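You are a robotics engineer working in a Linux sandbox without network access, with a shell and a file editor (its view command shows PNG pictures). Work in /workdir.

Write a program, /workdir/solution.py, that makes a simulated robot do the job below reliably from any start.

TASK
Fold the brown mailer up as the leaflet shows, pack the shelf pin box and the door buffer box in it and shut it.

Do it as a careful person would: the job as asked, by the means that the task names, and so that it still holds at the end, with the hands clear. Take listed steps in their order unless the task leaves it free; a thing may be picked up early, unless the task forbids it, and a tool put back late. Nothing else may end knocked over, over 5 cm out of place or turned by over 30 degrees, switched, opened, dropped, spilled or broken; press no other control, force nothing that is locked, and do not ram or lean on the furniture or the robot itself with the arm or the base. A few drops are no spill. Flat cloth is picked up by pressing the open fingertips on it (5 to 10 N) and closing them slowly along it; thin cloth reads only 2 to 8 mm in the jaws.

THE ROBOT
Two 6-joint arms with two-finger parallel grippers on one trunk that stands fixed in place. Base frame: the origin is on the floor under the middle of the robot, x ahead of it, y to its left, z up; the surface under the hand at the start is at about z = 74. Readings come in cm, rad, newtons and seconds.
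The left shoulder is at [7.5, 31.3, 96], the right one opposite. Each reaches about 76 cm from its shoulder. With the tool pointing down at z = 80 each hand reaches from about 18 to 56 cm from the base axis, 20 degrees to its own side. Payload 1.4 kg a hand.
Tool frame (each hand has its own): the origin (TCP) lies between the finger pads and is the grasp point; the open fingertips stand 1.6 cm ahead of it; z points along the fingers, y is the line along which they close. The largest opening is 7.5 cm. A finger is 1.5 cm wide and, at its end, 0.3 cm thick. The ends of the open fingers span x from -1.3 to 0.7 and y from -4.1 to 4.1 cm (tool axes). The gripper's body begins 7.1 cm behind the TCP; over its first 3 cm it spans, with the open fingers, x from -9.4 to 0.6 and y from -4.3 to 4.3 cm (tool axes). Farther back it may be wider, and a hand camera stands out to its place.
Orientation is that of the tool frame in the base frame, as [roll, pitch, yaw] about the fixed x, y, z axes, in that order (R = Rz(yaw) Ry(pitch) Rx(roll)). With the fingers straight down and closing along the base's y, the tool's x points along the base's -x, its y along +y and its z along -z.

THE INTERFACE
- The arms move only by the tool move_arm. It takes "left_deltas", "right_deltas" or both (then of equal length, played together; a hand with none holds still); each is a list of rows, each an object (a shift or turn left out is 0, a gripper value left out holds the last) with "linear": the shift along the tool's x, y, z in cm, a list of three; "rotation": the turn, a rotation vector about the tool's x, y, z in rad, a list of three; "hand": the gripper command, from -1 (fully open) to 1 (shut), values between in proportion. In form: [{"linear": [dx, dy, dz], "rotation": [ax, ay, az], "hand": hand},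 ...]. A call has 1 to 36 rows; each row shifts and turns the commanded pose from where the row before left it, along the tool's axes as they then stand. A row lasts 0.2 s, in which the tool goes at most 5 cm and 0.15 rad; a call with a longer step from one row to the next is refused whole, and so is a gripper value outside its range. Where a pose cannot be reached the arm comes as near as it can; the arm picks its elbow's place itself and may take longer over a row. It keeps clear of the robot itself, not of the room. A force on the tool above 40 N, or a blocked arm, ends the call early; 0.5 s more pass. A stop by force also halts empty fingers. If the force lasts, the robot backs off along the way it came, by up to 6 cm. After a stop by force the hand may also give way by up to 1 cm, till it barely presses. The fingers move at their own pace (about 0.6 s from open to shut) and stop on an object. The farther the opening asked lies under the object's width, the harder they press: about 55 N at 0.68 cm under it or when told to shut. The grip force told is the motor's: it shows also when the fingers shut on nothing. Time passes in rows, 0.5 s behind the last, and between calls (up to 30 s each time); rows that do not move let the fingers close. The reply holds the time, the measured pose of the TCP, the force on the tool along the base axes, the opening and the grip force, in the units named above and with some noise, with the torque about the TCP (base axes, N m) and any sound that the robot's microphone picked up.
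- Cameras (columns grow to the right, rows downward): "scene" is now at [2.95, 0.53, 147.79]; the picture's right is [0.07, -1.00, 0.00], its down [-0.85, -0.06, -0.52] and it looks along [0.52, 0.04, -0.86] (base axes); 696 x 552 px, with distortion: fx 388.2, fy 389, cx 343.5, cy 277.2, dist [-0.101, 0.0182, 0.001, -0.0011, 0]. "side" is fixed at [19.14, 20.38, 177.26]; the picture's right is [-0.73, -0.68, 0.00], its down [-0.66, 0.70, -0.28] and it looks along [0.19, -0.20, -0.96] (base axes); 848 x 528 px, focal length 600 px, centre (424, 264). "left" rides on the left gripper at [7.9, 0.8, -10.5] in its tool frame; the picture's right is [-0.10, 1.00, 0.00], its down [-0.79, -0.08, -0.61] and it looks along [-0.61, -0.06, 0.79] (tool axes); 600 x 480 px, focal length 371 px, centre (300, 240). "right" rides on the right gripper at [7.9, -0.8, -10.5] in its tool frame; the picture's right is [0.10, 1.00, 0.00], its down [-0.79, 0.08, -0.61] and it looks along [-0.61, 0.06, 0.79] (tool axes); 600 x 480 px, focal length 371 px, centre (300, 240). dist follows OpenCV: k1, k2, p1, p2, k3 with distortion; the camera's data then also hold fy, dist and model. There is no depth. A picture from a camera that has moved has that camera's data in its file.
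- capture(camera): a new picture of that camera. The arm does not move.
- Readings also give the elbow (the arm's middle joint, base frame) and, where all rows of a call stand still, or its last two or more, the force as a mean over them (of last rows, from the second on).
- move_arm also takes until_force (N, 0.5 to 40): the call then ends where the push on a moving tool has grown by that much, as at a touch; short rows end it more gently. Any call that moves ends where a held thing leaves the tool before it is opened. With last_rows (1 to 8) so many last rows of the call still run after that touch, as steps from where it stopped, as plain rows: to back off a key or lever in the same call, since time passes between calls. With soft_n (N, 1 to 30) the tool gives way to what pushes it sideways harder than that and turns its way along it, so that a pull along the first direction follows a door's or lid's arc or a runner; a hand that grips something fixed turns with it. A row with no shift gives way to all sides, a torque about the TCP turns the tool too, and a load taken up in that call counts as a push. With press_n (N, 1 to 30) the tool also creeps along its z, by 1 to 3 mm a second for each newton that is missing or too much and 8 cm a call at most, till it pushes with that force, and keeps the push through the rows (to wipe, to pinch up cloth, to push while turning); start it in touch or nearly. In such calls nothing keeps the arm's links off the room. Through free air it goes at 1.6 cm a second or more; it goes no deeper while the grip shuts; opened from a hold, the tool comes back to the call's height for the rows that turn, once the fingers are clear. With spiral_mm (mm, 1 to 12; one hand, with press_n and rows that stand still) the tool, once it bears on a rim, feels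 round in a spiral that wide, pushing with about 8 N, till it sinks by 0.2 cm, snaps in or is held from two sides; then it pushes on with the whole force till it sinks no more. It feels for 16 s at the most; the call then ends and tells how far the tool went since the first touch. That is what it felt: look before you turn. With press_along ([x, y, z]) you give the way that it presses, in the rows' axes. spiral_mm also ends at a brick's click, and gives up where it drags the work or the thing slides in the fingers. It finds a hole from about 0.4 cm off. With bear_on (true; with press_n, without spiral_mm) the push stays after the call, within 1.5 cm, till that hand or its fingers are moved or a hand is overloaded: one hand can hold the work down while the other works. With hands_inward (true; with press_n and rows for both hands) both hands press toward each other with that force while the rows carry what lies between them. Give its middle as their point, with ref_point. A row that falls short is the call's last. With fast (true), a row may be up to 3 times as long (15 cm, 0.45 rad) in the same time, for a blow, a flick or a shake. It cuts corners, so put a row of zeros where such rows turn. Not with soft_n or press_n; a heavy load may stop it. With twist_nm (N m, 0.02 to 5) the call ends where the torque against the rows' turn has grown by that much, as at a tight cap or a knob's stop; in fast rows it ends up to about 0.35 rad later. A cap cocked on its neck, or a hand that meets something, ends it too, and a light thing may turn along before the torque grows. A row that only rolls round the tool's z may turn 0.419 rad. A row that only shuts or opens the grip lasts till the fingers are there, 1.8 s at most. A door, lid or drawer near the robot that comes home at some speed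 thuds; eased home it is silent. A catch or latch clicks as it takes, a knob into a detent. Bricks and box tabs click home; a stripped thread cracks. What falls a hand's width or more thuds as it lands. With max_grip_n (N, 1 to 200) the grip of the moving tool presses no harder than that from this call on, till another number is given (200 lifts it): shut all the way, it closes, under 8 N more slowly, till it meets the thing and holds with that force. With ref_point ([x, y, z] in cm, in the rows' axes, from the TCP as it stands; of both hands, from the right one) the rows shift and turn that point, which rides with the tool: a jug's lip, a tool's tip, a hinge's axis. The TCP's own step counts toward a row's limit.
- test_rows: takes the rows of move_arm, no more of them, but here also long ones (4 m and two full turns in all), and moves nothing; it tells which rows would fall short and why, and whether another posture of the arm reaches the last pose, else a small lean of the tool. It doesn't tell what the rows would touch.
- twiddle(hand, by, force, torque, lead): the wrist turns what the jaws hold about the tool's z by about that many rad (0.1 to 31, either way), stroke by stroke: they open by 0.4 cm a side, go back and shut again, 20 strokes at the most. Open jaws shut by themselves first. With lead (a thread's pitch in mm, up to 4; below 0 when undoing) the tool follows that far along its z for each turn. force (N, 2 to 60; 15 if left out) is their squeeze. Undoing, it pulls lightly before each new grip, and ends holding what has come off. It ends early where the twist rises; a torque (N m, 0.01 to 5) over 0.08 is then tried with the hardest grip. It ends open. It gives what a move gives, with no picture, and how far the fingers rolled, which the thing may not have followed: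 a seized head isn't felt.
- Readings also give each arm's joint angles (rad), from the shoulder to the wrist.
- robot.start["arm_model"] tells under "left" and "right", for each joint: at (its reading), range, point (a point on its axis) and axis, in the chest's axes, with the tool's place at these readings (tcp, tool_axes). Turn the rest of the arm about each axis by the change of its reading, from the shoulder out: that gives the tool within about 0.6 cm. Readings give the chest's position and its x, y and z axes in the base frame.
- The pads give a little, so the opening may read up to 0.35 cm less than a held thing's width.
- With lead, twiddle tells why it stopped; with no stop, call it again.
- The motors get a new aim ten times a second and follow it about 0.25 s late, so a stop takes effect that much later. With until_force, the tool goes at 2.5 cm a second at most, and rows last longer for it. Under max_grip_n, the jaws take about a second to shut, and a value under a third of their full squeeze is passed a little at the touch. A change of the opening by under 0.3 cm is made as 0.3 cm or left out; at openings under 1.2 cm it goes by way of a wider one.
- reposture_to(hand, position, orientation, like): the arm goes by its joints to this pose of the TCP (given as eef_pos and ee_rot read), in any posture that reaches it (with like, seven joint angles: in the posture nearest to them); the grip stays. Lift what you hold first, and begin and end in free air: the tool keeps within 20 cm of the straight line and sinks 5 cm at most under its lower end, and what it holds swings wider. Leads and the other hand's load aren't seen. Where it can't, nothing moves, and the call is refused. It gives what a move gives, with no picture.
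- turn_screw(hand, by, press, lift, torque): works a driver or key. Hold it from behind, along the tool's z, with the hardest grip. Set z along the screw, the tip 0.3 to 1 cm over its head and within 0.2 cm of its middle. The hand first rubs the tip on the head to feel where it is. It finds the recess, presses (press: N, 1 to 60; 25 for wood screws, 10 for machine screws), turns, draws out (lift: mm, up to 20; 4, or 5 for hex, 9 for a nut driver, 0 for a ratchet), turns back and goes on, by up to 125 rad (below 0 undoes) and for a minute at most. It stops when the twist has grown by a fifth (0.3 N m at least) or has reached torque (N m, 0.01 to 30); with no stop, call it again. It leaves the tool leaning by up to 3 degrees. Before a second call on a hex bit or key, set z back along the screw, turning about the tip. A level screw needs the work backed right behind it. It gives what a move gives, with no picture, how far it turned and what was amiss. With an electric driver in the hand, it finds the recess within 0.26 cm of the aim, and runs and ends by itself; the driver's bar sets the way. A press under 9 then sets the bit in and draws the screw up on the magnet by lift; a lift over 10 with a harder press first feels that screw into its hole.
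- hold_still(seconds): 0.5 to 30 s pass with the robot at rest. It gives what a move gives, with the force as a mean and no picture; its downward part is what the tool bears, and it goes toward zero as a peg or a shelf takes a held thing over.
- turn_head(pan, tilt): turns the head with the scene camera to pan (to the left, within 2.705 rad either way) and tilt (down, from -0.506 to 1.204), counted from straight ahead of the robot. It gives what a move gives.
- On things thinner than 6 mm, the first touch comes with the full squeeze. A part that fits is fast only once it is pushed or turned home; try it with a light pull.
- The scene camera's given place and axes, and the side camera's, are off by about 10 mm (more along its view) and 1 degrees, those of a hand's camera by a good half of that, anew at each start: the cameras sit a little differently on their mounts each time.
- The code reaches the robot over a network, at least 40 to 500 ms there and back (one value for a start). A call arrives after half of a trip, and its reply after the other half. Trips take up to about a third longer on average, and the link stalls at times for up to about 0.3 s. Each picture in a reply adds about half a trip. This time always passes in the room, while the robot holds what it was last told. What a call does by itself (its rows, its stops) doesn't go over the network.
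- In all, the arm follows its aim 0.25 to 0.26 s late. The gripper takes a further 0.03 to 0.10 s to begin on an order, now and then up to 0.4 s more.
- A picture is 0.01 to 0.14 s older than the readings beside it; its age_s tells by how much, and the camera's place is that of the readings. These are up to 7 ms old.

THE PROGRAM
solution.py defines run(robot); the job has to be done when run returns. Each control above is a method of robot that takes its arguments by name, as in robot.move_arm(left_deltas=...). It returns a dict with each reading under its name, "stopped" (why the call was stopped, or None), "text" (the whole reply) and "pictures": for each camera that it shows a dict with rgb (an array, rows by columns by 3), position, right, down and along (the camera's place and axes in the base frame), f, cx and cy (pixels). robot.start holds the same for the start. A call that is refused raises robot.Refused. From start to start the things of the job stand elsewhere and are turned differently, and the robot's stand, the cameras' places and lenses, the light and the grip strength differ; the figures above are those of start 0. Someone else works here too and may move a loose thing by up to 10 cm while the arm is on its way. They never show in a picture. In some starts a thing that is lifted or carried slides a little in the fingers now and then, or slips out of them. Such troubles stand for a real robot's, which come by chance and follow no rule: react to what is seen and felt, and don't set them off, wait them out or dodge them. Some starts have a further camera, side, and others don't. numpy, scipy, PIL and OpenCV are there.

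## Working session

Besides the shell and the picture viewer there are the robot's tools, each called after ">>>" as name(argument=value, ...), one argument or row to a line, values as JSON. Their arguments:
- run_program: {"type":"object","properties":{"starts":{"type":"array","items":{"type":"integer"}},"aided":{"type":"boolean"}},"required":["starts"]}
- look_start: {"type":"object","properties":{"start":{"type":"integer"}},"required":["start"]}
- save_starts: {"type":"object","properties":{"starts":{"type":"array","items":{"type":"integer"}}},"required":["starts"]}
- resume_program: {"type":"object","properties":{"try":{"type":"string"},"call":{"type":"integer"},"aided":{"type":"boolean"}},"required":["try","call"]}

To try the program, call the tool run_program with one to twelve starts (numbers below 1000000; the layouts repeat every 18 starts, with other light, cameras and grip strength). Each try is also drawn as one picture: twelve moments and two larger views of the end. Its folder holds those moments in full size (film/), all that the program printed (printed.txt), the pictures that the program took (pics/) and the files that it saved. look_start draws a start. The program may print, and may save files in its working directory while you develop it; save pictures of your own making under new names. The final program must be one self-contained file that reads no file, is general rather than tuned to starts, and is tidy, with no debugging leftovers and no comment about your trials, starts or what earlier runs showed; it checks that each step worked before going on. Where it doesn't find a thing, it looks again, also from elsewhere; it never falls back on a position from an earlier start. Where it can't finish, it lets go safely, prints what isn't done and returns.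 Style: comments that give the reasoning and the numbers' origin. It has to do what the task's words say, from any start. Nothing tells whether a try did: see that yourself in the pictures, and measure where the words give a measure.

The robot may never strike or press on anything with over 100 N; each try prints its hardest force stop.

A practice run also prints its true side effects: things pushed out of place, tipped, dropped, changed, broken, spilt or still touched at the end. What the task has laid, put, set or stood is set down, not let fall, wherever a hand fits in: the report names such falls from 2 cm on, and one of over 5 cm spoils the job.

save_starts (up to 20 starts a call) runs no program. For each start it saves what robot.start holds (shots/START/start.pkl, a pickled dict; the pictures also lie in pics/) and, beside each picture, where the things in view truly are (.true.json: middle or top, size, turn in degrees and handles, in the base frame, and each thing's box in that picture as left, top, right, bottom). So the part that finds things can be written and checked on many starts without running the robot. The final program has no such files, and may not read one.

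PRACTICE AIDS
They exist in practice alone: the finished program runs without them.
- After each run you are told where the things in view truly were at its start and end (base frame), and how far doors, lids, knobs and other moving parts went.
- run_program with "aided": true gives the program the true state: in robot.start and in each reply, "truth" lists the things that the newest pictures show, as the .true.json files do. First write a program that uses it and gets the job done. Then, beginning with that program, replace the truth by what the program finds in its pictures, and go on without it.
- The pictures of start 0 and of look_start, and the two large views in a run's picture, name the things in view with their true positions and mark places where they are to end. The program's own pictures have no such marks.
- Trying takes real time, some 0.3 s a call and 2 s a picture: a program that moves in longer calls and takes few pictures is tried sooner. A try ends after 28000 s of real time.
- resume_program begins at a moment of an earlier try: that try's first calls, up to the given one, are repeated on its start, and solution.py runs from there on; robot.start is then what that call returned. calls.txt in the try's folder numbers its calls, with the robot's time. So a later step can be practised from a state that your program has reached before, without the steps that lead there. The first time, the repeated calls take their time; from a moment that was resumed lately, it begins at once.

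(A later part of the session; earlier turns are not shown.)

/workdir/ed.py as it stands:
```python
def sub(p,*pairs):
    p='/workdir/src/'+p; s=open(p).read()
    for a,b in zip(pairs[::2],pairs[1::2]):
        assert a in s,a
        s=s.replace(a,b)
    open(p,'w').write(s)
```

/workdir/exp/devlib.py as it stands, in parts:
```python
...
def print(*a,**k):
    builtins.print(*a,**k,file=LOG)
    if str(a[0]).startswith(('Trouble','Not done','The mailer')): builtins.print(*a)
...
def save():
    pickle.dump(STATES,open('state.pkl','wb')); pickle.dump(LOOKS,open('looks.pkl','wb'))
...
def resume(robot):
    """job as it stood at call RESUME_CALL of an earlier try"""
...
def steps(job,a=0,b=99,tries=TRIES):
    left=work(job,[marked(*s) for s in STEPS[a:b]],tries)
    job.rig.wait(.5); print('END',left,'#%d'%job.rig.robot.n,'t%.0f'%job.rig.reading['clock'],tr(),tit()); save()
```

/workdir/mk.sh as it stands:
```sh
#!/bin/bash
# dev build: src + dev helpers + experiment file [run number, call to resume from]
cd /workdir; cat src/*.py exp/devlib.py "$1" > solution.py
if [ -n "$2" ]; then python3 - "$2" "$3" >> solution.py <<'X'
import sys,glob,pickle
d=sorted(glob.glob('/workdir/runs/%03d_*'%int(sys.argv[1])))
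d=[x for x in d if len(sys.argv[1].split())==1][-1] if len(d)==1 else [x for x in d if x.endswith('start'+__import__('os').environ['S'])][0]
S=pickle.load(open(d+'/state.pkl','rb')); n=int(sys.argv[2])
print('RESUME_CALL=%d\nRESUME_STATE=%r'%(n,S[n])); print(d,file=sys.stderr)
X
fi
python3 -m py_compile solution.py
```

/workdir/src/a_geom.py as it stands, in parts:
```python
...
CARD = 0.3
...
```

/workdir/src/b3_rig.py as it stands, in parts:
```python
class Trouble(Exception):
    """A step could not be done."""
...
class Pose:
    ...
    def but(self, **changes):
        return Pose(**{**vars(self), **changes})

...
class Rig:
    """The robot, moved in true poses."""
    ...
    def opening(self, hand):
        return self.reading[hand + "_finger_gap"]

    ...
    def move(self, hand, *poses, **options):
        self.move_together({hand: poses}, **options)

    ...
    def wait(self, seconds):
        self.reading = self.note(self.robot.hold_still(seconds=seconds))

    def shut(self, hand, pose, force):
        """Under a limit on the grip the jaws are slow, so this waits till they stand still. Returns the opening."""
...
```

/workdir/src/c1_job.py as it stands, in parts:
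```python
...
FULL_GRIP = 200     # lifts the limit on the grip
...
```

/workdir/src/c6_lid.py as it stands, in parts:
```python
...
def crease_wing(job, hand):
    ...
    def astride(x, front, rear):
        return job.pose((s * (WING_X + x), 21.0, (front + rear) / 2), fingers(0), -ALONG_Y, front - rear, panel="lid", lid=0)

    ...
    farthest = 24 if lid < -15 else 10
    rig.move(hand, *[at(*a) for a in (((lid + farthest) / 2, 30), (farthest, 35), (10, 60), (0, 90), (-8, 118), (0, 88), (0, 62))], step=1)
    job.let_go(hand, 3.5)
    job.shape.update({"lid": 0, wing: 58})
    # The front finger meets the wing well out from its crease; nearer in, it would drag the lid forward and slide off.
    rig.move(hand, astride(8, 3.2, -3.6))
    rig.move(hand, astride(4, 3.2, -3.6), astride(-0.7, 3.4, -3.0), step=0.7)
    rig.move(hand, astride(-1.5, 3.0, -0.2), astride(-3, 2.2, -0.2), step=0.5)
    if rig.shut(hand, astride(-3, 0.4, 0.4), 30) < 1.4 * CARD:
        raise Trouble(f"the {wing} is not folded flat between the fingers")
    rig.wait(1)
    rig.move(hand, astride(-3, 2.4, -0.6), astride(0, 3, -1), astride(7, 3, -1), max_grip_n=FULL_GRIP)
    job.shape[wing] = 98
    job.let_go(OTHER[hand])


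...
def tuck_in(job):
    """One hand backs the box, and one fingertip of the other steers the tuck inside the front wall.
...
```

View /workdir/runs/089_start301/film.png

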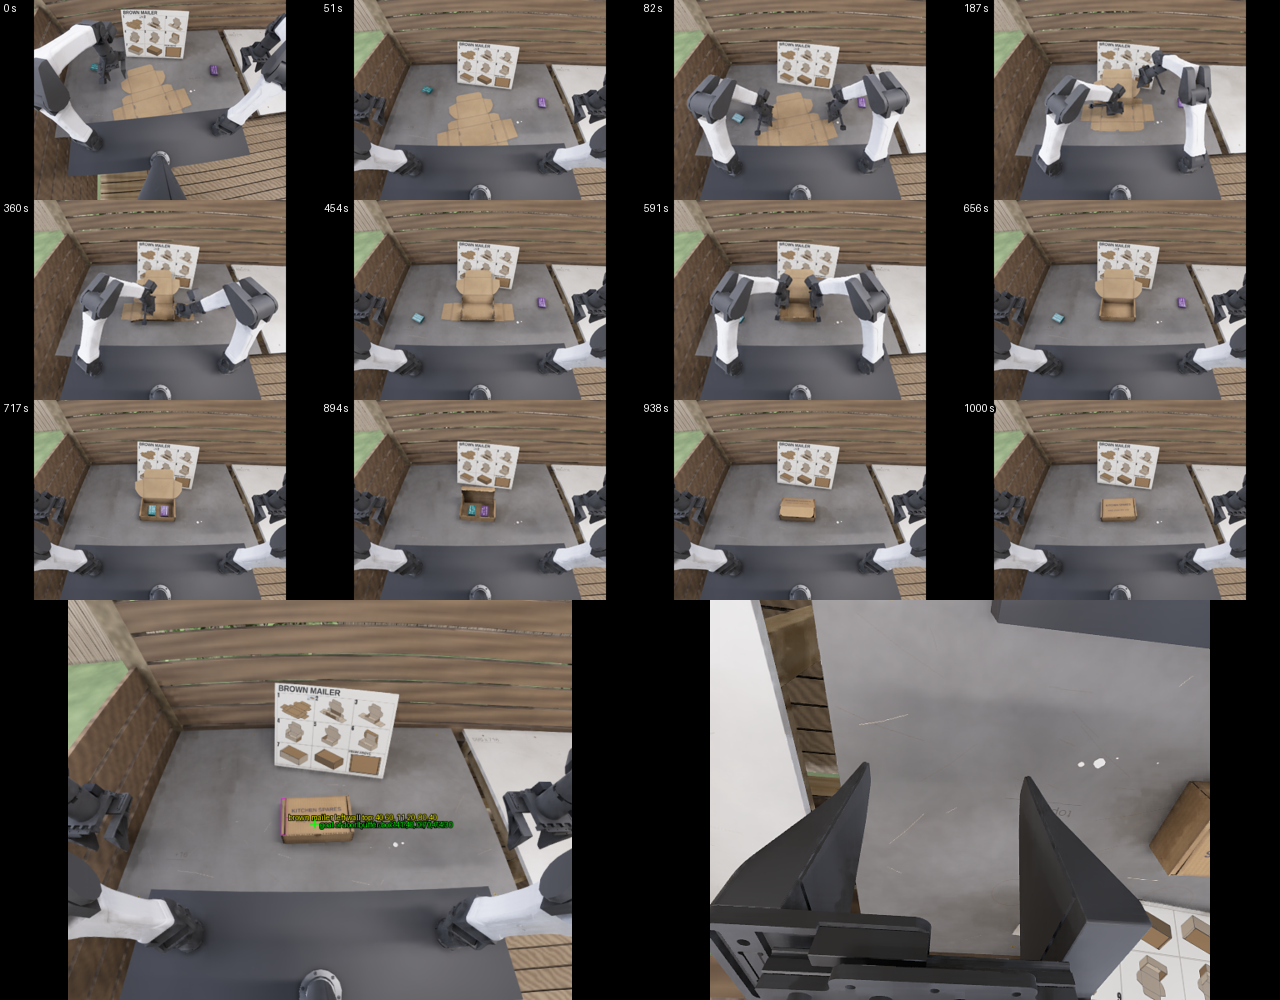

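```bash
cd /workdir; grep -A 48 "STEP fold in the lid.s left wing" runs/089_start301/log.txt | sed 's/E90,90,90,90//; s/L[0-9,]* R[0-9,]*//' | cut -c1-170
```

```text
STEP fold in the lid's left wing #274 t718 T 41.0 1.1 -93 f89 b89 l-41   W0,19 s[41.4, 5.0, 75.2]-3 d[40.9, -3.3, 75.2]177
  LOOK 41.4 0.8 -93 f90 b90 l-50   W0,18 | T 41.0 1.1 -93 f89 b89 l-41 E90,90,90,90 L90,92,88 R90,90,89 W0,19
#276 hold_by_front<crease_wing r 11.2,-6.9,21.3 e0.4,-0.3,-0.3 F0,2,1 g4.00 | T 41.0 1.1 -93 f89 b89 l-41   W0,19
#277 pinch<hold_by_front r 11.3,-6.8,9.3 e0.5,-0.1,-0.2 F0,1,1 g4.00 | T 41.0 1.1 -93 f89 b89 l-41   W0,19
#278 pinch<hold_by_front r 6.9,-7.0,3.8 e0.4,-0.3,-0.2 F2,-4,2 g4.00 | T 41.0 1.1 -93 f89 b89 l-41   W0,19
#279 shut<shut_on_card r 6.9,-6.8,3.9 e0.4,-0.2,-0.1 F1,-2,2 g0.26 | T 40.8 1.0 -93 f90 b89 l-41   W0,19
#280 hold_by_front<crease_wing r 6.7,-6.8,4.0 e0.2,-0.2,-0.0 F3,-1,16 g0.26 | T 40.8 1.0 -93 f90 b89 l-41   W0,19
#281 pinch<crease_wing l -17.6,12.2,14.6 e-0.0,-0.0,0.3 F3,-8,0 g5.50 | T 40.8 1.0 -93 f90 b89 l-41   W0,19
#282 pinch<crease_wing l -13.2,13.1,12.3 e0.1,-0.0,0.5 F-0,1,2 g5.50 | T 40.8 1.0 -93 f90 b89 l-41   W0,19
#283 shut<shut_on_card l -12.7,12.6,12.8 e0.6,-0.5,1.0 F-1,5,1 g0.26 | T 40.9 1.0 -93 f90 b89 l-53   W28,19
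#286 crease_wing<f l -11.6,3.2,14.3 e-0.2,-0.2,-0.5 F1,-2,-4 g0.26 | T 41.1 1.0 -94 f91 b89 l2   W63,19
#287 let_go<crease_wing l -11.5,3.3,14.5 e-0.1,-0.1,-0.3 F1,-1,-2 g3.55 | T 41.1 1.0 -94 f90 b89 l2   W60,19
#288 let_go<crease_wing l -14.5,-2.2,19.2 e0.1,0.4,0.4 F1,2,-0 g3.55 | T 41.1 1.0 -94 f90 b90 l2   W60,19
#289 crease_wing<f l -17.7,7.1,14.7 e-0.0,0.1,0.2 F2,-6,-0 g6.82 | T 41.1 1.0 -94 f90 b90 l2   W60,19
#290 crease_wing<f l -9.1,6.8,14.4 e-0.1,0.2,-0.1 F-3,6,-1 g6.53 | T 41.1 1.0 -94 f90 b90 l-3   W100,19
#291 crease_wing<f l -7.5,6.3,14.3 e-0.8,0.5,-0.2 F-3,-5,1 g2.40 | T 41.2 0.9 -95 f90 b90   W137,19
#292 shut<crease_wing l -7.3,6.8,14.4 e-0.7,0.4,-0.1 F-6,4,1 g0.54 | T 41.1 0.9 -95 f90 b90   W172,19
#293 wait 0.5 | T 41.1 0.9 -95 f90 b90   W172,19
#294 wait 1 | T 41.1 0.9 -95 f90 b90   W172,19
#295 crease_wing<f l -16.6,5.8,14.6 e0.1,-0.0,0.1 F1,-6,0 g4.00 | T 41.1 0.9 -95 f90 b90   W100,19
#296 let_go<crease_wing r 6.8,-7.0,3.8 e0.3,-0.3,-0.2 F-1,2,-1 g2.94 | T 41.1 0.9 -94 f90 b90   W100,19
#297 let_go<crease_wing r 11.9,-6.9,9.9 e0.5,-0.2,-0.4 F0,0,-3 g2.94 | T 41.1 0.9 -94 f90 b90   W100,19
#298 wait 0.5 | T 41.1 0.9 -94 f90 b90   W100,19
STEP fold in the lid's right wing #298 t783 T 41.1 0.9 -94 f90 b90   W100,19 s[41.7, 4.9, 75.2]-5 d[40.9, -3.4, 75.2]175
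#299 park<look l -44.4,-21.2,25.4 e-0.1,0.3,0.4 F-2,2,2 g7.49 r 47.9,-17.2,24.7 e0.3,-0.0,-0.3 F1,-0,-1 g7.49 | T 41.1 0.9 -94 f90 b90   W100,19
  LOOK 41.6 0.6 -95 f90 b90   W98,18 | T 41.1 0.9 -94 f90 b90 E90,90,90,90 L90,92,88 R90,90,89 W100,19
#301 hold_by_front<crease_wing l -11.0,-6.4,21.7 e-0.2,0.2,0.2 F-0,3,1 g4.00 | T 41.1 0.9 -94 f90 b90 l-2   W100,19
#302 pinch<hold_by_front l -11.0,-6.4,10.0 e-0.2,0.2,0.4 F0,1,2 g4.00 | T 41.1 0.9 -94 f90 b90 l-2   W100,19
#303 pinch<hold_by_front l -6.5,-6.4,4.5 e0.0,0.2,0.5 F-1,-1,2 g4.00 | T 41.1 0.9 -94 f90 b90 l-2   W100,19
#304 shut<shut_on_card l -6.5,-6.5,4.3 e-0.0,0.1,0.3 F-0,2,-0 g0.26 | T 41.2 0.9 -95 f90 b90 l-2   W100,19
#305 hold_by_front<crease_wing l -6.5,-6.5,4.3 e-0.0,0.2,0.3 F0,1,15 g0.26 | T 41.2 0.9 -95 f90 b90 l-2   W100,19
#306 pinch<crease_wing r 17.4,3.5,17.1 e0.5,-0.1,-0.3 F-1,4,-0 g5.50 | T 41.2 0.9 -95 f90 b90 l-2   W100,19
#307 pinch<crease_wing r 13.5,5.2,14.5 e0.4,-0.5,-0.3 F1,-3,1 g5.50 | T 41.2 0.9 -95 f90 b90 l-2   W100,19
#308 shut<shut_on_card r 13.3,5.3,14.7 e0.2,-0.4,-0.2 F-0,2,1 g0.26 | T 41.2 0.9 -94 f90 b90 l-3   W100,29
#310 crease_wing<f r 11.7,3.3,14.6 e0.3,-0.2,-0.2 F-3,4,-2 g0.26 | T 41.3 0.9 -94 f90 b90 l2   W100,62
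#311 let_go<crease_wing r 11.7,3.2,14.5 e0.3,-0.2,-0.3 F-1,3,-2 g3.55 | T 41.3 0.9 -94 f90 b90 l2   W100,59
#312 let_go<crease_wing r 14.9,-2.7,18.6 e0.3,-0.1,-0.2 F-1,3,-1 g3.55 | T 41.3 0.9 -94 f90 b90 l2   W100,59
#313 crease_wing<f r 18.1,6.7,14.1 e0.5,-0.3,-0.4 F-1,-5,0 g6.85 | T 41.3 0.9 -94 f90 b90 l2   W100,59
#314 crease_wing<f r 9.5,6.3,13.9 e0.6,-0.3,-0.6 F2,4,-1 g6.53 | T 41.3 0.9 -94 f90 b90 l-2   W100,98
#315 crease_wing<f r 7.9,5.8,13.8 e1.3,-0.0,-0.7 F4,-3,0 g2.43 | T 41.5 1.0 -93 f90 b90 l2   W100,136
#316 shut<crease_wing r 7.7,6.6,13.9 e1.0,0.2,-0.6 F4,3,2 g0.54 | T 41.4 1.0 -93 f90 b90 l2   W100,172
#317 wait 0.5 | T 41.4 1.0 -93 f90 b90 l2   W100,172
#318 wait 1 | T 41.4 1.0 -94 f90 b90 l2   W100,172
#319 crease_wing<f r 17.0,5.6,14.2 e0.3,-0.2,-0.3 F-2,-5,-0 g4.03 | T 41.4 1.0 -93 f90 b90 l2   W100,99
#320 let_go<crease_wing l -6.6,-6.4,4.3 e-0.1,0.3,0.3 F-1,-3,-0 g2.94 | T 41.4 1.0 -94 f90 b90 l2   W100,99
#321 let_go<crease_wing l -11.7,-6.5,10.3 e-0.3,0.2,-0.0 F1,0,-2 g2.94 | T 41.4 1.0 -94 f90 b90 l2   W100,99
#322 wait 0.5 | T 41.4 1.0 -94 f90 b90 l2   W100,99
STEP fold in the lid's tuck #322 t846 T 41.4 1.0 -94 f90 b90 l2   W100,99 s[41.9, 4.9, 75.2]-4 d[41.2, -3.4, 75.2]176
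#323 park<look l -43.6,-23.1,25.2 e-0.1,0.4,0.2 F-0,-1,-2 g7.49 r 48.5,-15.5,24.6 e0.4,-0.0,-0.4 F1,2,2 g7.49 | T 41.4 1.0 -94 f90 b90 l2   W100,99
```

```bash
cd /workdir && python3 - <<'EOF'
from ed import sub
sub('c6_lid.py', """    if rig.shut(hand, astride(-3, 0.4, 0.4), 30) < 1.4 * CARD:
        raise Trouble(f"the {wing} is not folded flat between the fingers")
    rig.wait(1)
""", """    rig.move(hand, *[astride(-3, 0.9, -0.1)] * 10)
    print("GRIP", rig.reading[hand + "_gripper_force"], rig.opening(hand))
""", """astride(7, 3, -1), max_grip_n=FULL_GRIP)""", """astride(7, 3, -1))""")
EOF
cat > exp/k.py <<'EOF'
def run(robot):
    job=resume(robot); rig=job.rig
    for g in (2.4,1.0):
        rig.move('left',*[rig.goal['left'].but(gap=g)]*10); print('GRIP free',rig.reading['left_gripper_force'],rig.opening('left'))
    steps(job,12,99)
EOF
S=301 ./mk.sh exp/k.py 89 274
```

```text
/workdir/runs/089_start301
```

>>> resume_program(
  try="089_start301",
  call=274,
  aided=true,
)

```text
start 301: the program ran to its end; ended at 1005 s after 102 calls; force stops 0; side effects: none; picture: runs/090_start301/film.png
truly, at the start (base frame, cm): brown mailer middle [24.9, 1.6, 74.1], turned -78.0 degrees; shelf pin box middle [59.4, 39.4, 74.9], turned 70.0 degrees; brown mailer inside top [25.3, 1.7, 74.3], turned -78.0 degrees; door buffer box middle [47.2, -44.2, 74.9], turned 169.0 degrees; brown mailer left back ear middle [31.6, 16.8, 74.1], turned to 0.0 degrees (shut 90.0, open 0.0); brown mailer left lid wing middle [41.6, 17.5, 74.1], turned to 0.0 degrees (shut 90.0, open 0.0); brown mailer left outer wall middle [22.0, 15.3, 74.1], turned to 0.0 degrees (shut 90.0, open 0.0); brown mailer back wall middle [34.5, 3.6, 74.1], turned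 to -0.0 degrees (shut 90.0, open 0.0); brown mailer left wall top middle [21.3, 18.8, 74.1], turned to 0.0 degrees (shut 90.0, open 0.0); brown mailer lid middle [43.9, 5.6, 74.1], turned to -0.0 degrees (shut 90.0, open 0.0); brown mailer left inner wall middle [20.6, 22.1, 74.1], turned to 0.0 degrees (shut 90.0, open 0.0); brown mailer tuck flap middle [53.0, 7.5, 74.1], turned to -0.0 degrees (shut 90.0, open 0.0); brown mailer right lid wing middle [46.5, -6.2, 74.1], turned to 0.0 degrees (shut 90.0, open 0.0); brown mailer front wall middle [15.3, -0.4, 74.1], turned to 0.0 degrees (shut 90.0, open 0.0); brown mailer right back ear middle [37.1, -9.6, 74.1], turned to 0.0 degrees (shut 90.0, open 0.0); brown mailer right outer wall middle [27.8, -12.1, 74.1], turned to 0.0 degrees (shut 90.0, open 0.0)
truly, at the end (base frame, cm): brown mailer middle [40.1, 0.8, 74.1], turned -88.0 degrees; shelf pin box middle [40.4, 4.8, 75.2], turned 1.0 degrees; brown mailer inside top [40.5, 0.9, 74.3], turned -88.0 degrees; door buffer box middle [40.4, -3.7, 75.2], turned -178.0 degrees; brown mailer left wall top middle [39.7, 11.4, 80.4], turned to 91.7 degrees (shut 90.0, open 0.0)
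truly, parts that move: brown mailer left back ear turns from 90 (shut) to 0 (open) degrees: 0 at the start, -16.6 to 157.8 on the way, 89.6 at the end; brown mailer left lid wing turns from 90 (shut) to 0 (open) degrees: 0 at the start, 0 to 165.2 on the way, 90.8 at the end; brown mailer left outer wall turns from 90 (shut) to 0 (open) degrees: 0 at the start, 0 to 90.4 on the way, 89.6 at the end; brown mailer back wall turns from 90 (shut) to 0 (open) degrees: -0 at the start, -0 to 142.3 on the way, 91 at the end; brown mailer left wall top turns from 90 (shut) to 0 (open) degrees: 0 at the start, 0 to 99.1 on the way, 91.7 at the end; brown mailer lid turns from 90 (shut) to 0 (open) degrees: -0 at the start, -77.4 to 91.1 on the way, 91 at the end; brown mailer left inner wall turns from 90 (shut) to 0 (open) degrees: 0 at the start, 0 to 105.6 on the way, 87.7 at the end; brown mailer tuck flap turns from 90 (shut) to 0 (open) degrees: -0 at the start, -1.4 to 132 on the way, 88.6 at the end
```

```bash
cd /workdir && grep -E -B2 -A1 "GRIP" runs/090_*/log.txt | sed 's/E90,90,90,90//; s/L[0-9,]* R[0-9,]*//' | cut -c1-170; grep -E "INSPECT|^END|Trouble" runs/090_*/log.txt | cut -c1-170
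```

```text
#275  l -44.3,-21.4,25.2 e-0.0,0.1,0.2 F-0,1,1 g2.40 | T 41.0 1.1 -93 f89 b89 l-41   W0,19
GRIP free 0.0 2.4
#276  l -44.3,-21.3,25.2 e-0.0,0.1,0.2 F-1,1,1 g1.02 | T 41.0 1.1 -93 f89 b89 l-41   W0,19
GRIP free 0.0 1.02
#277 wait 0.5 | T 41.0 1.1 -93 f89 b89 l-41   W0,19
--
#295 crease_wing<f l -7.5,6.2,14.2 e-0.9,0.4,-0.3 F-4,-1,2 g2.18 | T 41.3 0.8 -95 f90 b90 l2   W139,19
#296 crease_wing<f l -7.5,6.9,14.2 e-0.8,0.5,-0.3 F-2,-5,-0 g0.93 | T 41.3 0.8 -95 f90 b90 l2   W165,19
GRIP 1.5 0.93
#297 crease_wing<f l -16.8,5.9,14.6 e-0.2,0.1,0.1 F2,-6,1 g4.00 | T 41.3 0.8 -95 f90 b90 l2   W91,19
--
#317 crease_wing<f r 7.8,5.9,13.8 e1.1,0.1,-0.7 F4,-4,-0 g2.18 | T 41.5 0.9 -93 f90 b90 l3   W91,140
#318 crease_wing<f r 7.4,6.4,13.9 e0.8,0.0,-0.6 F2,-4,-1 g0.90 | T 41.6 1.0 -93 f90 b90 l3   W91,168
GRIP 2.8 0.9
#319 crease_wing<f r 17.0,5.6,14.2 e0.3,-0.2,-0.3 F0,-5,-1 g4.00 | T 41.6 0.9 -93 f90 b90 l3   W91,93
  INSPECT lid 53.8(53.0) tuck 55.4(53.9)
  INSPECT lid 66.4(65.6) tuck 99.8(103.4)
  INSPECT lid 88.0(91.0) tuck 90.0(88.6)
END [] #376 t1005 T 40.1 0.8 -88 f89 b91 l91 t89 E90,90,90,90 L90,92,88 R90,90,89 W91,93 s[40.4, 4.8, 75.2]1 d[40.4, -3.7, 75.2]-178
```

```bash
cd /workdir && for r in 090_start301 089_start301; do grep -A 26 "STEP shut the lid" runs/$r/log.txt | sed 's/E90,90,90,90//; s/L[0-9,]* R[0-9,]*//' | grep -v park | cut -c1-190; done; grep -h "INSPECT lid" runs/089_*/log.txt runs/080_*/log.txt | awk 'NR%3==2' | cut -c1-60
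```

```text
STEP shut the lid #340 t894 T 40.8 1.0 -93 f90 b91 l2 t54   W91,93 s[41.3, 5.0, 75.2]-4 d[40.6, -3.3, 75.2]177
  LOOK 41.3 0.7 -94 f90 b90 l5 t55   W98,98 | T 40.8 1.0 -93 f90 b91 l2 t54 E90,90,90,90 L90,92,88 R90,90,89 W91,93
#343 lower_lid<shut_lid r 0.5,5.4,24.6 e0.5,-0.3,-0.1 F5,-6,-4 g3.39 | T 40.8 1.0 -93 f90 b91 l2 t54   W91,93
#344 lower_lid<shut_lid r 0.3,5.5,20.8 e0.3,-0.2,0.1 F-3,2,5 g3.39 | T 40.8 1.0 -93 f90 b90 l4 t74   W91,93
#346 lower_lid<shut_lid r 0.1,-6.1,7.8 e0.1,0.2,0.2 F-1,-0,3 g3.39 | T 40.8 1.0 -93 f90 b91 l84 t54   W91,93
#347 wait 20 | T 40.8 1.0 -93 f90 b91 l84 t54   W91,93
#348 lower_lid<shut_lid r 0.3,-3.6,17.7 e0.3,-0.4,-0.4 F0,-0,-2 g3.39 | T 40.8 1.0 -93 f90 b91 l53 t54   W91,93
  LOOK 41.3 0.7 -94 f90 b90 l52 t55   W98,98 | T 40.8 1.0 -93 f90 b91 l53 t54 E90,90,90,90 L90,92,88 R90,90,89 W91,93
#351 inspect<_inspected l -43.9,-22.0,25.1 e-0.0,0.3,0.1 F-1,2,1 g7.49 | T 40.8 1.0 -93 f90 b91 l53 t54   W91,93
#352 inspect<_inspected r 17.4,-0.5,19.8 e0.3,-0.5,-0.2 F-2,3,2 g7.46 | T 40.8 1.0 -93 f90 b91 l53 t54   W91,93
  INSPECT lid 53.8(53.0) tuck 55.4(53.9)
#354 tuck_in<shut_lid r 1.2,-3.2,18.9 e0.6,-0.2,-0.3 F-4,4,1 g5.98 | T 40.8 1.0 -93 f90 b91 l53 t54   W91,93
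#355 tuck_in<shut_lid r 0.8,-5.3,11.7 e0.2,-0.1,0.1 F1,0,2 g5.98 | T 40.8 1.0 -93 f90 b91 l65 t54   W91,93
#356 tuck_in<shut_lid l -2.2,8.4,10.7 e-0.2,0.0,0.2 F-1,-7,-0 g0.00 | T 40.8 1.0 -93 f90 b91 l65 t54   W91,93
#357 tuck_in<shut_lid l 0.0,7.6,4.6 e0.0,0.4,0.1 F0,7,-1 g0.00 | T 40.8 1.0 -93 f90 b91 l65 t54   W91,93
#358 tuck_in<shut_lid r 1.5,-1.7,9.0 e0.9,1.2,0.3 F1,-4,3 g6.02 l 0.1,6.6,4.9 e0.1,-0.6,0.4 F-2,-1,3 g0.00 | T 40.4 0.6 -87 f90 b91 l64 t132   W91,93
#359 tuck_in<shut_lid r 1.1,-4.1,9.0 e0.5,0.4,-0.1 F-3,2,-0 g5.98 l 0.0,8.0,4.9 e0.0,0.1,0.4 F-3,-8,1 g0.00 | T 40.1 0.8 -88 f90 b91 l66 t104   W91,93
#360 lift_off<tuck_in l 0.0,8.0,13.6 e0.0,0.1,0.1 F-0,-0,-2 g0.00 r 1.1,-4.6,17.6 e0.5,-0.1,-0.5 F1,-0,-3 g5.98 | T 40.1 0.8 -88 f90 b91 l66 t103   W91,93
  LOOK 40.5 0.6 -88 f90 b90 l73 t102   W98,98 | T 40.1 0.8 -88 f90 b91 l66 t103 E90,90,90,90 L90,92,88 R90,90,89 W91,93
#363 inspect<_inspected l -46.4,-16.4,25.2 e-0.3,0.4,0.2 F-3,3,1 g7.49 | T 40.1 0.8 -88 f90 b91 l66 t103   W91,93
#364 inspect<_inspected r 17.4,-0.4,19.7 e0.4,-0.4,-0.3 F3,-5,-2 g7.46 | T 40.1 0.8 -88 f90 b91 l66 t103   W91,93
  INSPECT lid 66.4(65.6) tuck 99.8(103.4)
#366 shut_lid<f r 0.6,-4.7,14.8 e0.6,-0.2,-0.1 F3,-3,-1 g0.00 | T 40.1 0.8 -88 f90 b91 l66 t103   W91,93
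#367 shut_lid<f r 0.5,-5.0,6.4 e0.5,-0.5,-0.5 F2,-2,9 g0.00 | T 40.1 0.8 -88 f89 b91 l91 t88   W91,93
STEP shut the lid #340 t890 T 41.1 1.0 -94 f90 b91 l3 t54   W100,99 s[41.6, 5.0, 75.2]-5 d[40.8, -3.3, 75.2]176
  LOOK 41.6 0.7 -95 f90 b90 l5 t55   W98,98 | T 41.1 1.0 -94 f90 b91 l3 t54 E90,90,90,90 L90,92,88 R90,90,89 W100,99
#343 lower_lid<shut_lid r 0.6,5.2,24.5 e0.6,-0.4,-0.1 F5,-7,-4 g3.42 | T 41.1 1.0 -94 f90 b91 l3 t54   W100,99
#344 lower_lid<shut_lid r 0.4,5.3,20.8 e0.4,-0.3,0.1 F-3,2,6 g3.42 | T 41.1 1.0 -94 f90 b90 l4 t73   W100,99
#346 lower_lid<shut_lid r -0.0,-6.3,7.8 e-0.0,0.0,0.2 F1,1,3 g3.42 | T 41.1 1.0 -94 f90 b91 l84 t54   W100,99
#347 wait 20 | T 41.1 1.0 -94 f90 b91 l84 t54   W100,99
#348 lower_lid<shut_lid r 0.4,-3.7,17.6 e0.4,-0.5,-0.5 F-1,0,-1 g3.42 | T 41.1 1.0 -94 f90 b91 l53 t54   W100,99
  LOOK 41.5 0.7 -95 f90 b90 l52 t55   W98,98 | T 41.1 1.0 -94 f90 b91 l53 t54 E90,90,90,90 L90,92,88 R90,90,89 W100,99
#351 inspect<_inspected l -43.6,-22.9,25.2 e-0.1,0.3,0.2 F0,-0,-2 g7.49 | T 41.1 1.0 -94 f90 b91 l53 t54   W100,99
#352 inspect<_inspected r 17.5,-0.5,19.9 e0.5,-0.5,-0.1 F2,-3,-1 g7.46 | T 41.1 1.0 -94 f90 b91 l53 t54   W100,99
  INSPECT lid 53.9(53.0) tuck 55.8(54.2)
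#354 tuck_in<shut_lid r 1.2,-3.3,18.9 e0.6,-0.3,-0.2 F-1,1,0 g5.98 | T 41.1 1.0 -94 f90 b91 l53 t54   W100,99
#355 tuck_in<shut_lid r 1.1,-5.5,11.5 e0.5,-0.3,-0.1 F0,1,2 g5.98 | T 41.1 1.0 -94 f90 b91 l64 t54   W100,99
#356 tuck_in<shut_lid l -2.3,8.5,10.7 e-0.3,0.1,0.2 F-1,-8,-0 g0.00 | T 41.1 1.0 -94 f90 b91 l64 t54   W100,99
#357 tuck_in<shut_lid l 0.0,7.6,4.7 e0.0,0.4,0.2 F1,7,-1 g0.00 | T 41.1 1.0 -94 f90 b91 l64 t54   W100,99
#358 tuck_in<shut_lid r 2.1,-2.7,8.6 e1.5,0.2,-0.2 F1,-5,3 g6.02 l 0.2,7.0,5.0 e0.2,-0.2,0.5 F-2,7,4 g0.00 | T 40.9 0.6 -88 f90 b91 l71 t115   W100,99
#359 tuck_in<shut_lid r 1.1,-4.8,8.8 e0.5,-0.3,-0.3 F1,-1,-1 g5.98 l 0.1,8.2,5.0 e0.1,0.3,0.5 F-1,-7,1 g0.00 | T 41.0 0.7 -88 f90 b91 l71 t102   W100,99
#360 lift_off<tuck_in l 0.0,8.1,13.5 e0.0,0.2,-0.0 F-1,-4,-2 g0.00 r 1.0,-4.7,17.8 e0.4,-0.2,-0.3 F1,0,-2 g5.98 | T 41.0 0.7 -88 f90 b91 l71 t102   W100,99
  LOOK 41.4 0.4 -88 f90 b90 l73 t102   W98,98 | T 41.0 0.7 -88 f90 b91 l71 t102 E90,90,90,90 L90,92,88 R90,90,90 W100,99
#363 inspect<_inspected l -46.3,-17.5,25.2 e-0.2,0.5,0.2 F-2,2,1 g7.49 | T 41.0 0.7 -88 f90 b91 l71 t102   W100,99
#364 inspect<_inspected r 17.4,-0.5,19.7 e0.4,-0.5,-0.3 F4,-6,-0 g7.46 | T 41.0 0.7 -88 f90 b91 l71 t102   W100,99
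  INSPECT lid 71.7(71.0) tuck 102.5(102.2)
#366 shut_lid<f r 0.5,-4.9,14.8 e0.5,-0.4,-0.1 F0,1,2 g0.00 | T 41.0 0.7 -88 f90 b91 l71 t102   W100,99
#367 shut_lid<f r 0.5,-5.2,6.3 e0.5,-0.7,-0.6 F2,-3,9 g0.00 | T 41.0 0.7 -88 f90 b91 l91 t88   W100,99
  INSPECT lid 71.7(71.0) tuck 102.5(102.2)
  INSPECT lid 71.6(70.6) tuck 96.2(102.3)
  INSPECT lid 72.5(71.6) tuck 101.5(102.1)
  INSPECT lid 70.5(69.5) tuck 95.7(102.5)
  INSPECT lid 70.2(69.6) tuck 102.8(102.5)
  INSPECT lid 72.7(72.1) tuck 98.1(101.8)
  INSPECT lid 71.4(70.5) tuck 96.6(102.1)
  INSPECT lid 68.0(67.6) tuck 98.0(102.6)
  INSPECT lid 72.0(71.2) tuck 98.5(102.1)
  INSPECT lid 75.1(74.1) tuck 99.7(101.3)
  INSPECT lid 73.0(71.3) tuck 102.8(102.0)
  INSPECT lid 72.5(71.2) tuck 102.0(102.0)
  INSPECT lid 75.5(74.0) tuck 101.7(101.3)
  INSPECT lid 71.9(70.7) tuck 102.8(102.3)
  INSPECT lid 75.0(73.7) tuck 101.5(101.1)
  INSPECT lid 72.1(71.2) tuck 100.8(102.2)
  INSPECT lid 71.0(70.1) tuck 99.4(102.5)
  INSPECT lid 76.7(76.0) tuck 101.5(100.4)
  INSPECT lid 74.7(74.4) tuck 91.1(101.0)
  INSPECT lid 70.5(69.7) tuck 95.1(102.5)
  INSPECT lid 70.3(69.6) tuck 97.7(102.6)
  INSPECT lid 72.0(71.2) tuck 98.8(102.2)
  INSPECT lid 74.4(73.7) tuck 99.9(101.5)
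```

```bash
cd /workdir && for f in runs/07[5-9]_*/log.txt runs/08[09]_*/log.txt runs/090*/log.txt; do grep "tuck_in<shut_lid" $f | sed -n '2p;4p' | sed 's/E90,90,90,90.*//; s/.*shut_lid//; s/ F[-0-9,]* g[0-9.]*//g; s/f[89][0-9] b[89][0-9]//' | tr '\n' ' '; echo $f | cut -c6-18; done | grep "|" | cut -c1-200
```

```text
 r 0.6,-5.3,11.9 e0.0,-0.1,0.3 | T 42.8 0.8 -89  l63 t54   l 0.2,7.5,4.1 e0.2,0.3,-0.4 | T 42.8 0.8 -89  l63 t55  078_start191/
 r 0.2,-5.0,11.8 e-0.4,0.1,0.2 | T 43.6 1.3 -91  l64 t55   l -0.1,7.4,4.2 e-0.1,0.2,-0.3 | T 43.6 1.3 -91  l64 t55  078_start192/
 r 0.6,-5.5,11.7 e-0.0,-0.4,0.1 | T 40.5 1.9 -94  l64 t54   l -0.2,7.6,4.6 e-0.2,0.4,0.1 | T 40.5 1.9 -94  l64 t54  078_start193/
 r 0.7,-5.3,11.3 e0.1,-0.1,-0.3 | T 44.1 0.7 -90  l66 t55   l 0.2,7.4,4.5 e0.2,0.2,0.0 | T 44.1 0.7 -90  l66 t55  078_start194/
 r 0.8,-5.1,11.7 e0.2,0.1,0.1 | T 42.1 1.4 -88  l65 t55   l 0.3,7.3,4.9 e0.3,0.1,0.4 | T 42.1 1.4 -88  l65 t55  078_start195/
 r 0.7,-5.9,11.5 e0.1,-0.8,-0.1 | T 40.4 0.7 -91  l64 t54   l 0.0,7.4,4.0 e0.0,0.2,-0.5 | T 40.3 0.7 -91  l64 t55  078_start196/
 r 0.8,-5.4,12.0 e0.2,-0.3,0.4 | T 42.6 0.3 -89  l62 t55   l 0.0,7.4,4.6 e0.0,0.2,0.1 | T 42.6 0.3 -89  l62 t55  078_start197/
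 r 0.3,-5.0,11.7 e-0.3,0.1,0.1 | T 42.5 1.0 -89  l65 t55   l 0.2,7.7,4.2 e0.2,0.5,-0.3 | T 42.4 1.0 -89  l65 t55  080_start189/
 r 0.5,-5.2,11.9 e-0.1,-0.0,0.3 | T 41.3 1.5 -93  l63 t54   l -0.1,7.8,4.5 e-0.1,0.6,-0.0 | T 41.2 1.5 -93  l63 t55  080_start190/
 r 0.5,-4.8,11.5 e-0.1,0.3,-0.1 | T 44.1 0.3 -93  l65 t55   l 0.2,7.5,4.1 e0.2,0.3,-0.4 | T 44.1 0.3 -93  l65 t56  080_start210/
 r 0.3,-5.3,11.5 e-0.3,-0.1,-0.1 | T 40.5 0.2 -93  l65 t55   l 0.2,7.6,4.5 e0.2,0.4,-0.0 | T 40.5 0.2 -93  l65 t55  080_start214/
 r 0.8,-5.2,11.9 e0.2,-0.1,0.3 | T 42.1 0.6 -96  l63 t54   l 0.1,7.3,4.6 e0.1,0.1,0.1 | T 42.1 0.6 -96  l63 t55  080_start219/
 r 1.0,-5.5,11.3 e0.4,-0.3,-0.3 | T 43.8 0.0 -92  l67 t50   l 0.2,7.6,4.3 e0.2,0.4,-0.2 | T 43.7 0.0 -92  l68 t51  080_start302/
 r 0.9,-4.9,11.5 e0.3,0.3,-0.1 | T 42.4 1.6 -90  l66 t55   l -0.0,7.7,4.2 e-0.0,0.5,-0.3 | T 42.3 1.6 -90  l65 t55  080_start303/
 r 0.9,-5.4,11.9 e0.3,-0.3,0.3 | T 40.7 0.0 -90  l63 t54   l -0.1,7.5,4.4 e-0.1,0.3,-0.1 | T 40.7 0.0 -90  l63 t55  080_start304/
 r 0.6,-5.4,11.8 e-0.0,-0.3,0.2 | T 42.8 0.3 -93  l63 t54   l 0.4,7.5,4.5 e0.4,0.3,-0.0 | T 42.8 0.3 -93  l63 t54  080_start305/
 r 0.8,-5.5,11.7 e0.2,-0.4,0.1 | T 42.9 -1.6 -96  l64 t54   l 0.3,7.6,4.4 e0.3,0.4,-0.1 | T 42.9 -1.6 -96  l64 t54  080_start306/
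 r 0.7,-5.2,11.6 e0.1,-0.1,-0.1 | T 41.0 0.5 -92  l65 t55   l 0.0,7.6,4.3 e0.0,0.4,-0.2 | T 40.9 0.5 -91  l65 t55  080_start307/
 r 1.1,-5.5,11.5 e0.5,-0.3,-0.1 | T 41.1 1.0 -94  l64 t54   l 0.0,7.6,4.7 e0.0,0.4,0.2 | T 41.1 1.0 -94  l64 t54  089_start301/
 r 0.8,-5.3,11.7 e0.2,-0.2,0.1 | T 43.5 0.1 -91  l63 t55   l -0.0,7.1,4.5 e-0.0,-0.1,0.0 | T 43.5 0.1 -91  l63 t55  089_start400/
 r 0.5,-5.2,11.6 e-0.1,-0.1,0.0 | T 43.2 0.4 -93  l64 t55   l 0.3,7.4,4.7 e0.3,0.2,0.2 | T 43.1 0.4 -93  l64 t55  089_start431/
 r 0.6,-5.5,12.1 e-0.0,-0.4,0.5 | T 41.9 0.1 -91  l62 t54   l 0.1,7.3,4.2 e0.1,0.1,-0.3 | T 41.8 0.1 -91  l62 t55  089_start434/
 r 1.1,-5.3,11.9 e0.5,-0.1,0.3 | T 43.5 0.5 -94  l63 t55   l 0.2,7.5,5.1 e0.2,0.3,0.6 | T 43.5 0.5 -94  l63 t55  089_start467/
 r 0.3,-5.3,11.8 e-0.3,-0.1,0.2 | T 42.3 -1.3 -96  l64 t55   l 0.2,7.6,4.8 e0.2,0.4,0.3 | T 42.2 -1.3 -96  l64 t56  089_start522/
 r 0.9,-5.5,11.8 e0.3,-0.3,0.2 | T 43.4 -0.4 -92  l63 t55   l 0.0,7.5,4.1 e0.0,0.3,-0.4 | T 43.3 -0.4 -91  l63 t56  089_start526/
 r 0.6,-5.7,12.5 e-0.0,-0.5,0.8 | T 41.8 0.5 -94  l60 t55   l 0.3,7.2,4.4 e0.3,0.0,-0.1 | T 41.7 0.5 -94  l60 t56  089_start611/
 r 0.6,-5.5,11.6 e-0.0,-0.4,-0.0 | T 43.0 -1.0 -96  l63 t54   l 0.2,7.5,4.4 e0.2,0.3,-0.1 | T 42.9 -1.0 -95  l63 t55  089_start612/
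 r 0.5,-5.0,11.7 e-0.1,0.2,0.1 | T 41.3 0.7 -92  l65 t54   l 0.0,7.6,4.4 e0.0,0.4,-0.1 | T 41.3 0.7 -92  l65 t54  089_start613/
 r 0.6,-5.2,11.6 e-0.0,-0.1,0.0 | T 43.1 1.5 -94  l64 t55   l 0.1,7.2,4.5 e0.1,-0.0,0.0 | T 43.0 1.5 -93  l64 t55  089_start615/
 r 0.6,-5.0,11.9 e0.0,0.1,0.3 | T 41.9 1.1 -93  l63 t55   l 0.4,7.6,4.7 e0.4,0.4,0.2 | T 41.9 1.1 -93  l63 t55  089_start617/
 r 0.8,-5.3,11.7 e0.2,-0.1,0.1 | T 40.8 1.0 -93  l65 t54   l 0.0,7.6,4.6 e0.0,0.4,0.1 | T 40.8 1.0 -93  l65 t54  090_start301/
```

```bash
cd /workdir && for f in runs/07[5-9]_*/log.txt runs/08[09]_*/log.txt runs/090*/log.txt; do grep "tuck_in<shut_lid" $f | sed -n '5p' | sed 's/E90,90,90,90.*//; s/.*shut_lid//; s/ F[-0-9,]* g[0-9.]*//g; s/f[89][0-9] b[89][0-9]//; s/ e[-0-9.,]*//g' | tr '\n' ' '; echo $f | cut -c15-17; done | grep "|" | cut -c1-200
```

```text
 r 1.8,-2.8,8.7 l 0.4,6.8,4.4 | T 42.6 0.5 -83  l70 t115  191
 r 1.3,-2.6,8.6 l 0.3,7.0,4.7 | T 43.6 0.8 -86  l72 t116  192
 r 1.7,-2.8,8.7 l 0.1,6.7,5.0 | T 40.2 1.4 -87  l70 t116  193
 r 1.7,-2.9,8.1 l 0.5,7.0,4.9 | T 44.0 0.3 -85  l74 t115  194
 r 1.9,-2.8,8.4 l 0.4,7.0,5.1 | T 42.2 0.9 -83  l74 t115  195
 r 2.0,-3.2,8.4 l 0.3,6.6,4.4 | T 40.0 0.1 -83  l69 t116  196
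 r 2.0,-2.9,8.8 l 0.4,6.6,4.9 | T 42.2 -0.2 -82  l70 t115  197
 r 1.3,-2.9,8.5 l 0.5,7.0,4.8 | T 42.3 0.6 -83  l74 t115  189
 r 1.8,-2.8,8.5 l 0.1,6.9,4.8 | T 41.1 1.0 -85  l72 t115  190
 r 1.9,-2.4,8.2 l 0.6,7.3,4.7 | T 44.3 -0.1 -87  l74 t115  210
 r 1.4,-3.0,8.5 l 0.4,6.7,4.8 | T 40.1 -0.3 -87  l71 t116  214
 r 1.9,-2.7,8.7 l 0.4,6.6,5.0 | T 41.9 0.2 -90  l69 t115  219
 r 2.3,-3.1,8.1 l 0.6,7.0,4.7 | T 43.7 -0.6 -85  l76 t114  302
 r 2.3,-2.6,8.3 l 0.3,7.2,4.7 | T 42.5 1.0 -82  l74 t115  303
 r 2.1,-2.8,8.7 l 0.2,6.6,4.5 | T 40.5 -0.5 -83  l70 t115  304
 r 1.7,-2.8,8.8 l 0.7,6.8,4.9 | T 42.5 -0.1 -87  l69 t116  305
 r 2.1,-2.8,8.6 l 0.5,6.9,4.7 | T 42.8 -2.1 -89  l71 t115  306
 r 2.2,-3.0,8.4 l 0.2,6.9,4.7 | T 40.8 0.0 -83  l74 t115  307
 r 2.1,-2.7,8.6 l 0.2,7.0,5.0 | T 40.9 0.6 -88  l71 t115  301
 r 2.0,-2.8,8.4 l 0.4,6.6,4.9 | T 43.3 -0.3 -86  l71 t115  400
 r 1.4,-2.9,8.5 l 0.6,6.6,5.0 | T 42.9 0.0 -88  l71 t115  431
 r 1.9,-3.0,8.6 l 0.3,6.5,4.6 | T 41.5 -0.4 -84  l69 t116  434
 r 2.2,-2.7,8.7 l 0.2,6.8,5.2 | T 43.3 0.1 -90  l69 t115  467
 r 1.4,-3.1,8.5 l 0.5,6.9,5.3 | T 41.9 -1.7 -91  l71 t115  522
 r 2.3,-2.9,8.6 l 0.3,6.7,4.5 | T 43.1 -0.9 -84  l70 t115  526
 r 1.6,-2.8,9.1 l 0.5,6.5,4.8 | T 41.2 0.1 -88  l67 t116  611
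 r 1.8,-2.9,8.4 l 0.4,6.8,4.8 | T 42.6 -1.4 -88  l71 t115  612
 r 1.7,-2.7,8.8 l 0.3,7.1,4.8 | T 41.3 0.2 -85  l73 t115  613
 r 1.6,-2.9,8.6 l 0.4,6.5,5.1 | T 42.8 1.1 -87  l71 t116  615
 r 1.8,-2.7,8.7 l 0.6,6.9,5.1 | T 41.7 0.6 -86  l70 t116  617
 r 1.5,-1.7,9.0 l 0.1,6.6,4.9 | T 40.4 0.6 -87  l64 t132  301
```

```bash
cd /workdir
cat > exp/k.py <<'EOF'
_mt=Rig.move_together
def mt(rig,ways,step=2.5,**o):
    n=len(list(ways.values())[0])
    if len(ways)==2 and n>5:
        for k in range(n): _mt(rig,{h:w[k:k+1] for h,w in ways.items()},step,**o); print('    push',np.round(rig.goal['right'].push,1))
    else: _mt(rig,ways,step,**o)
Rig.move_together=mt
def run(robot):
    job=resume(robot); rig=job.rig
    tuck_in(job); save()
EOF
./mk.sh exp/k.py 90 352
```

```text
/workdir/runs/090_start301
```

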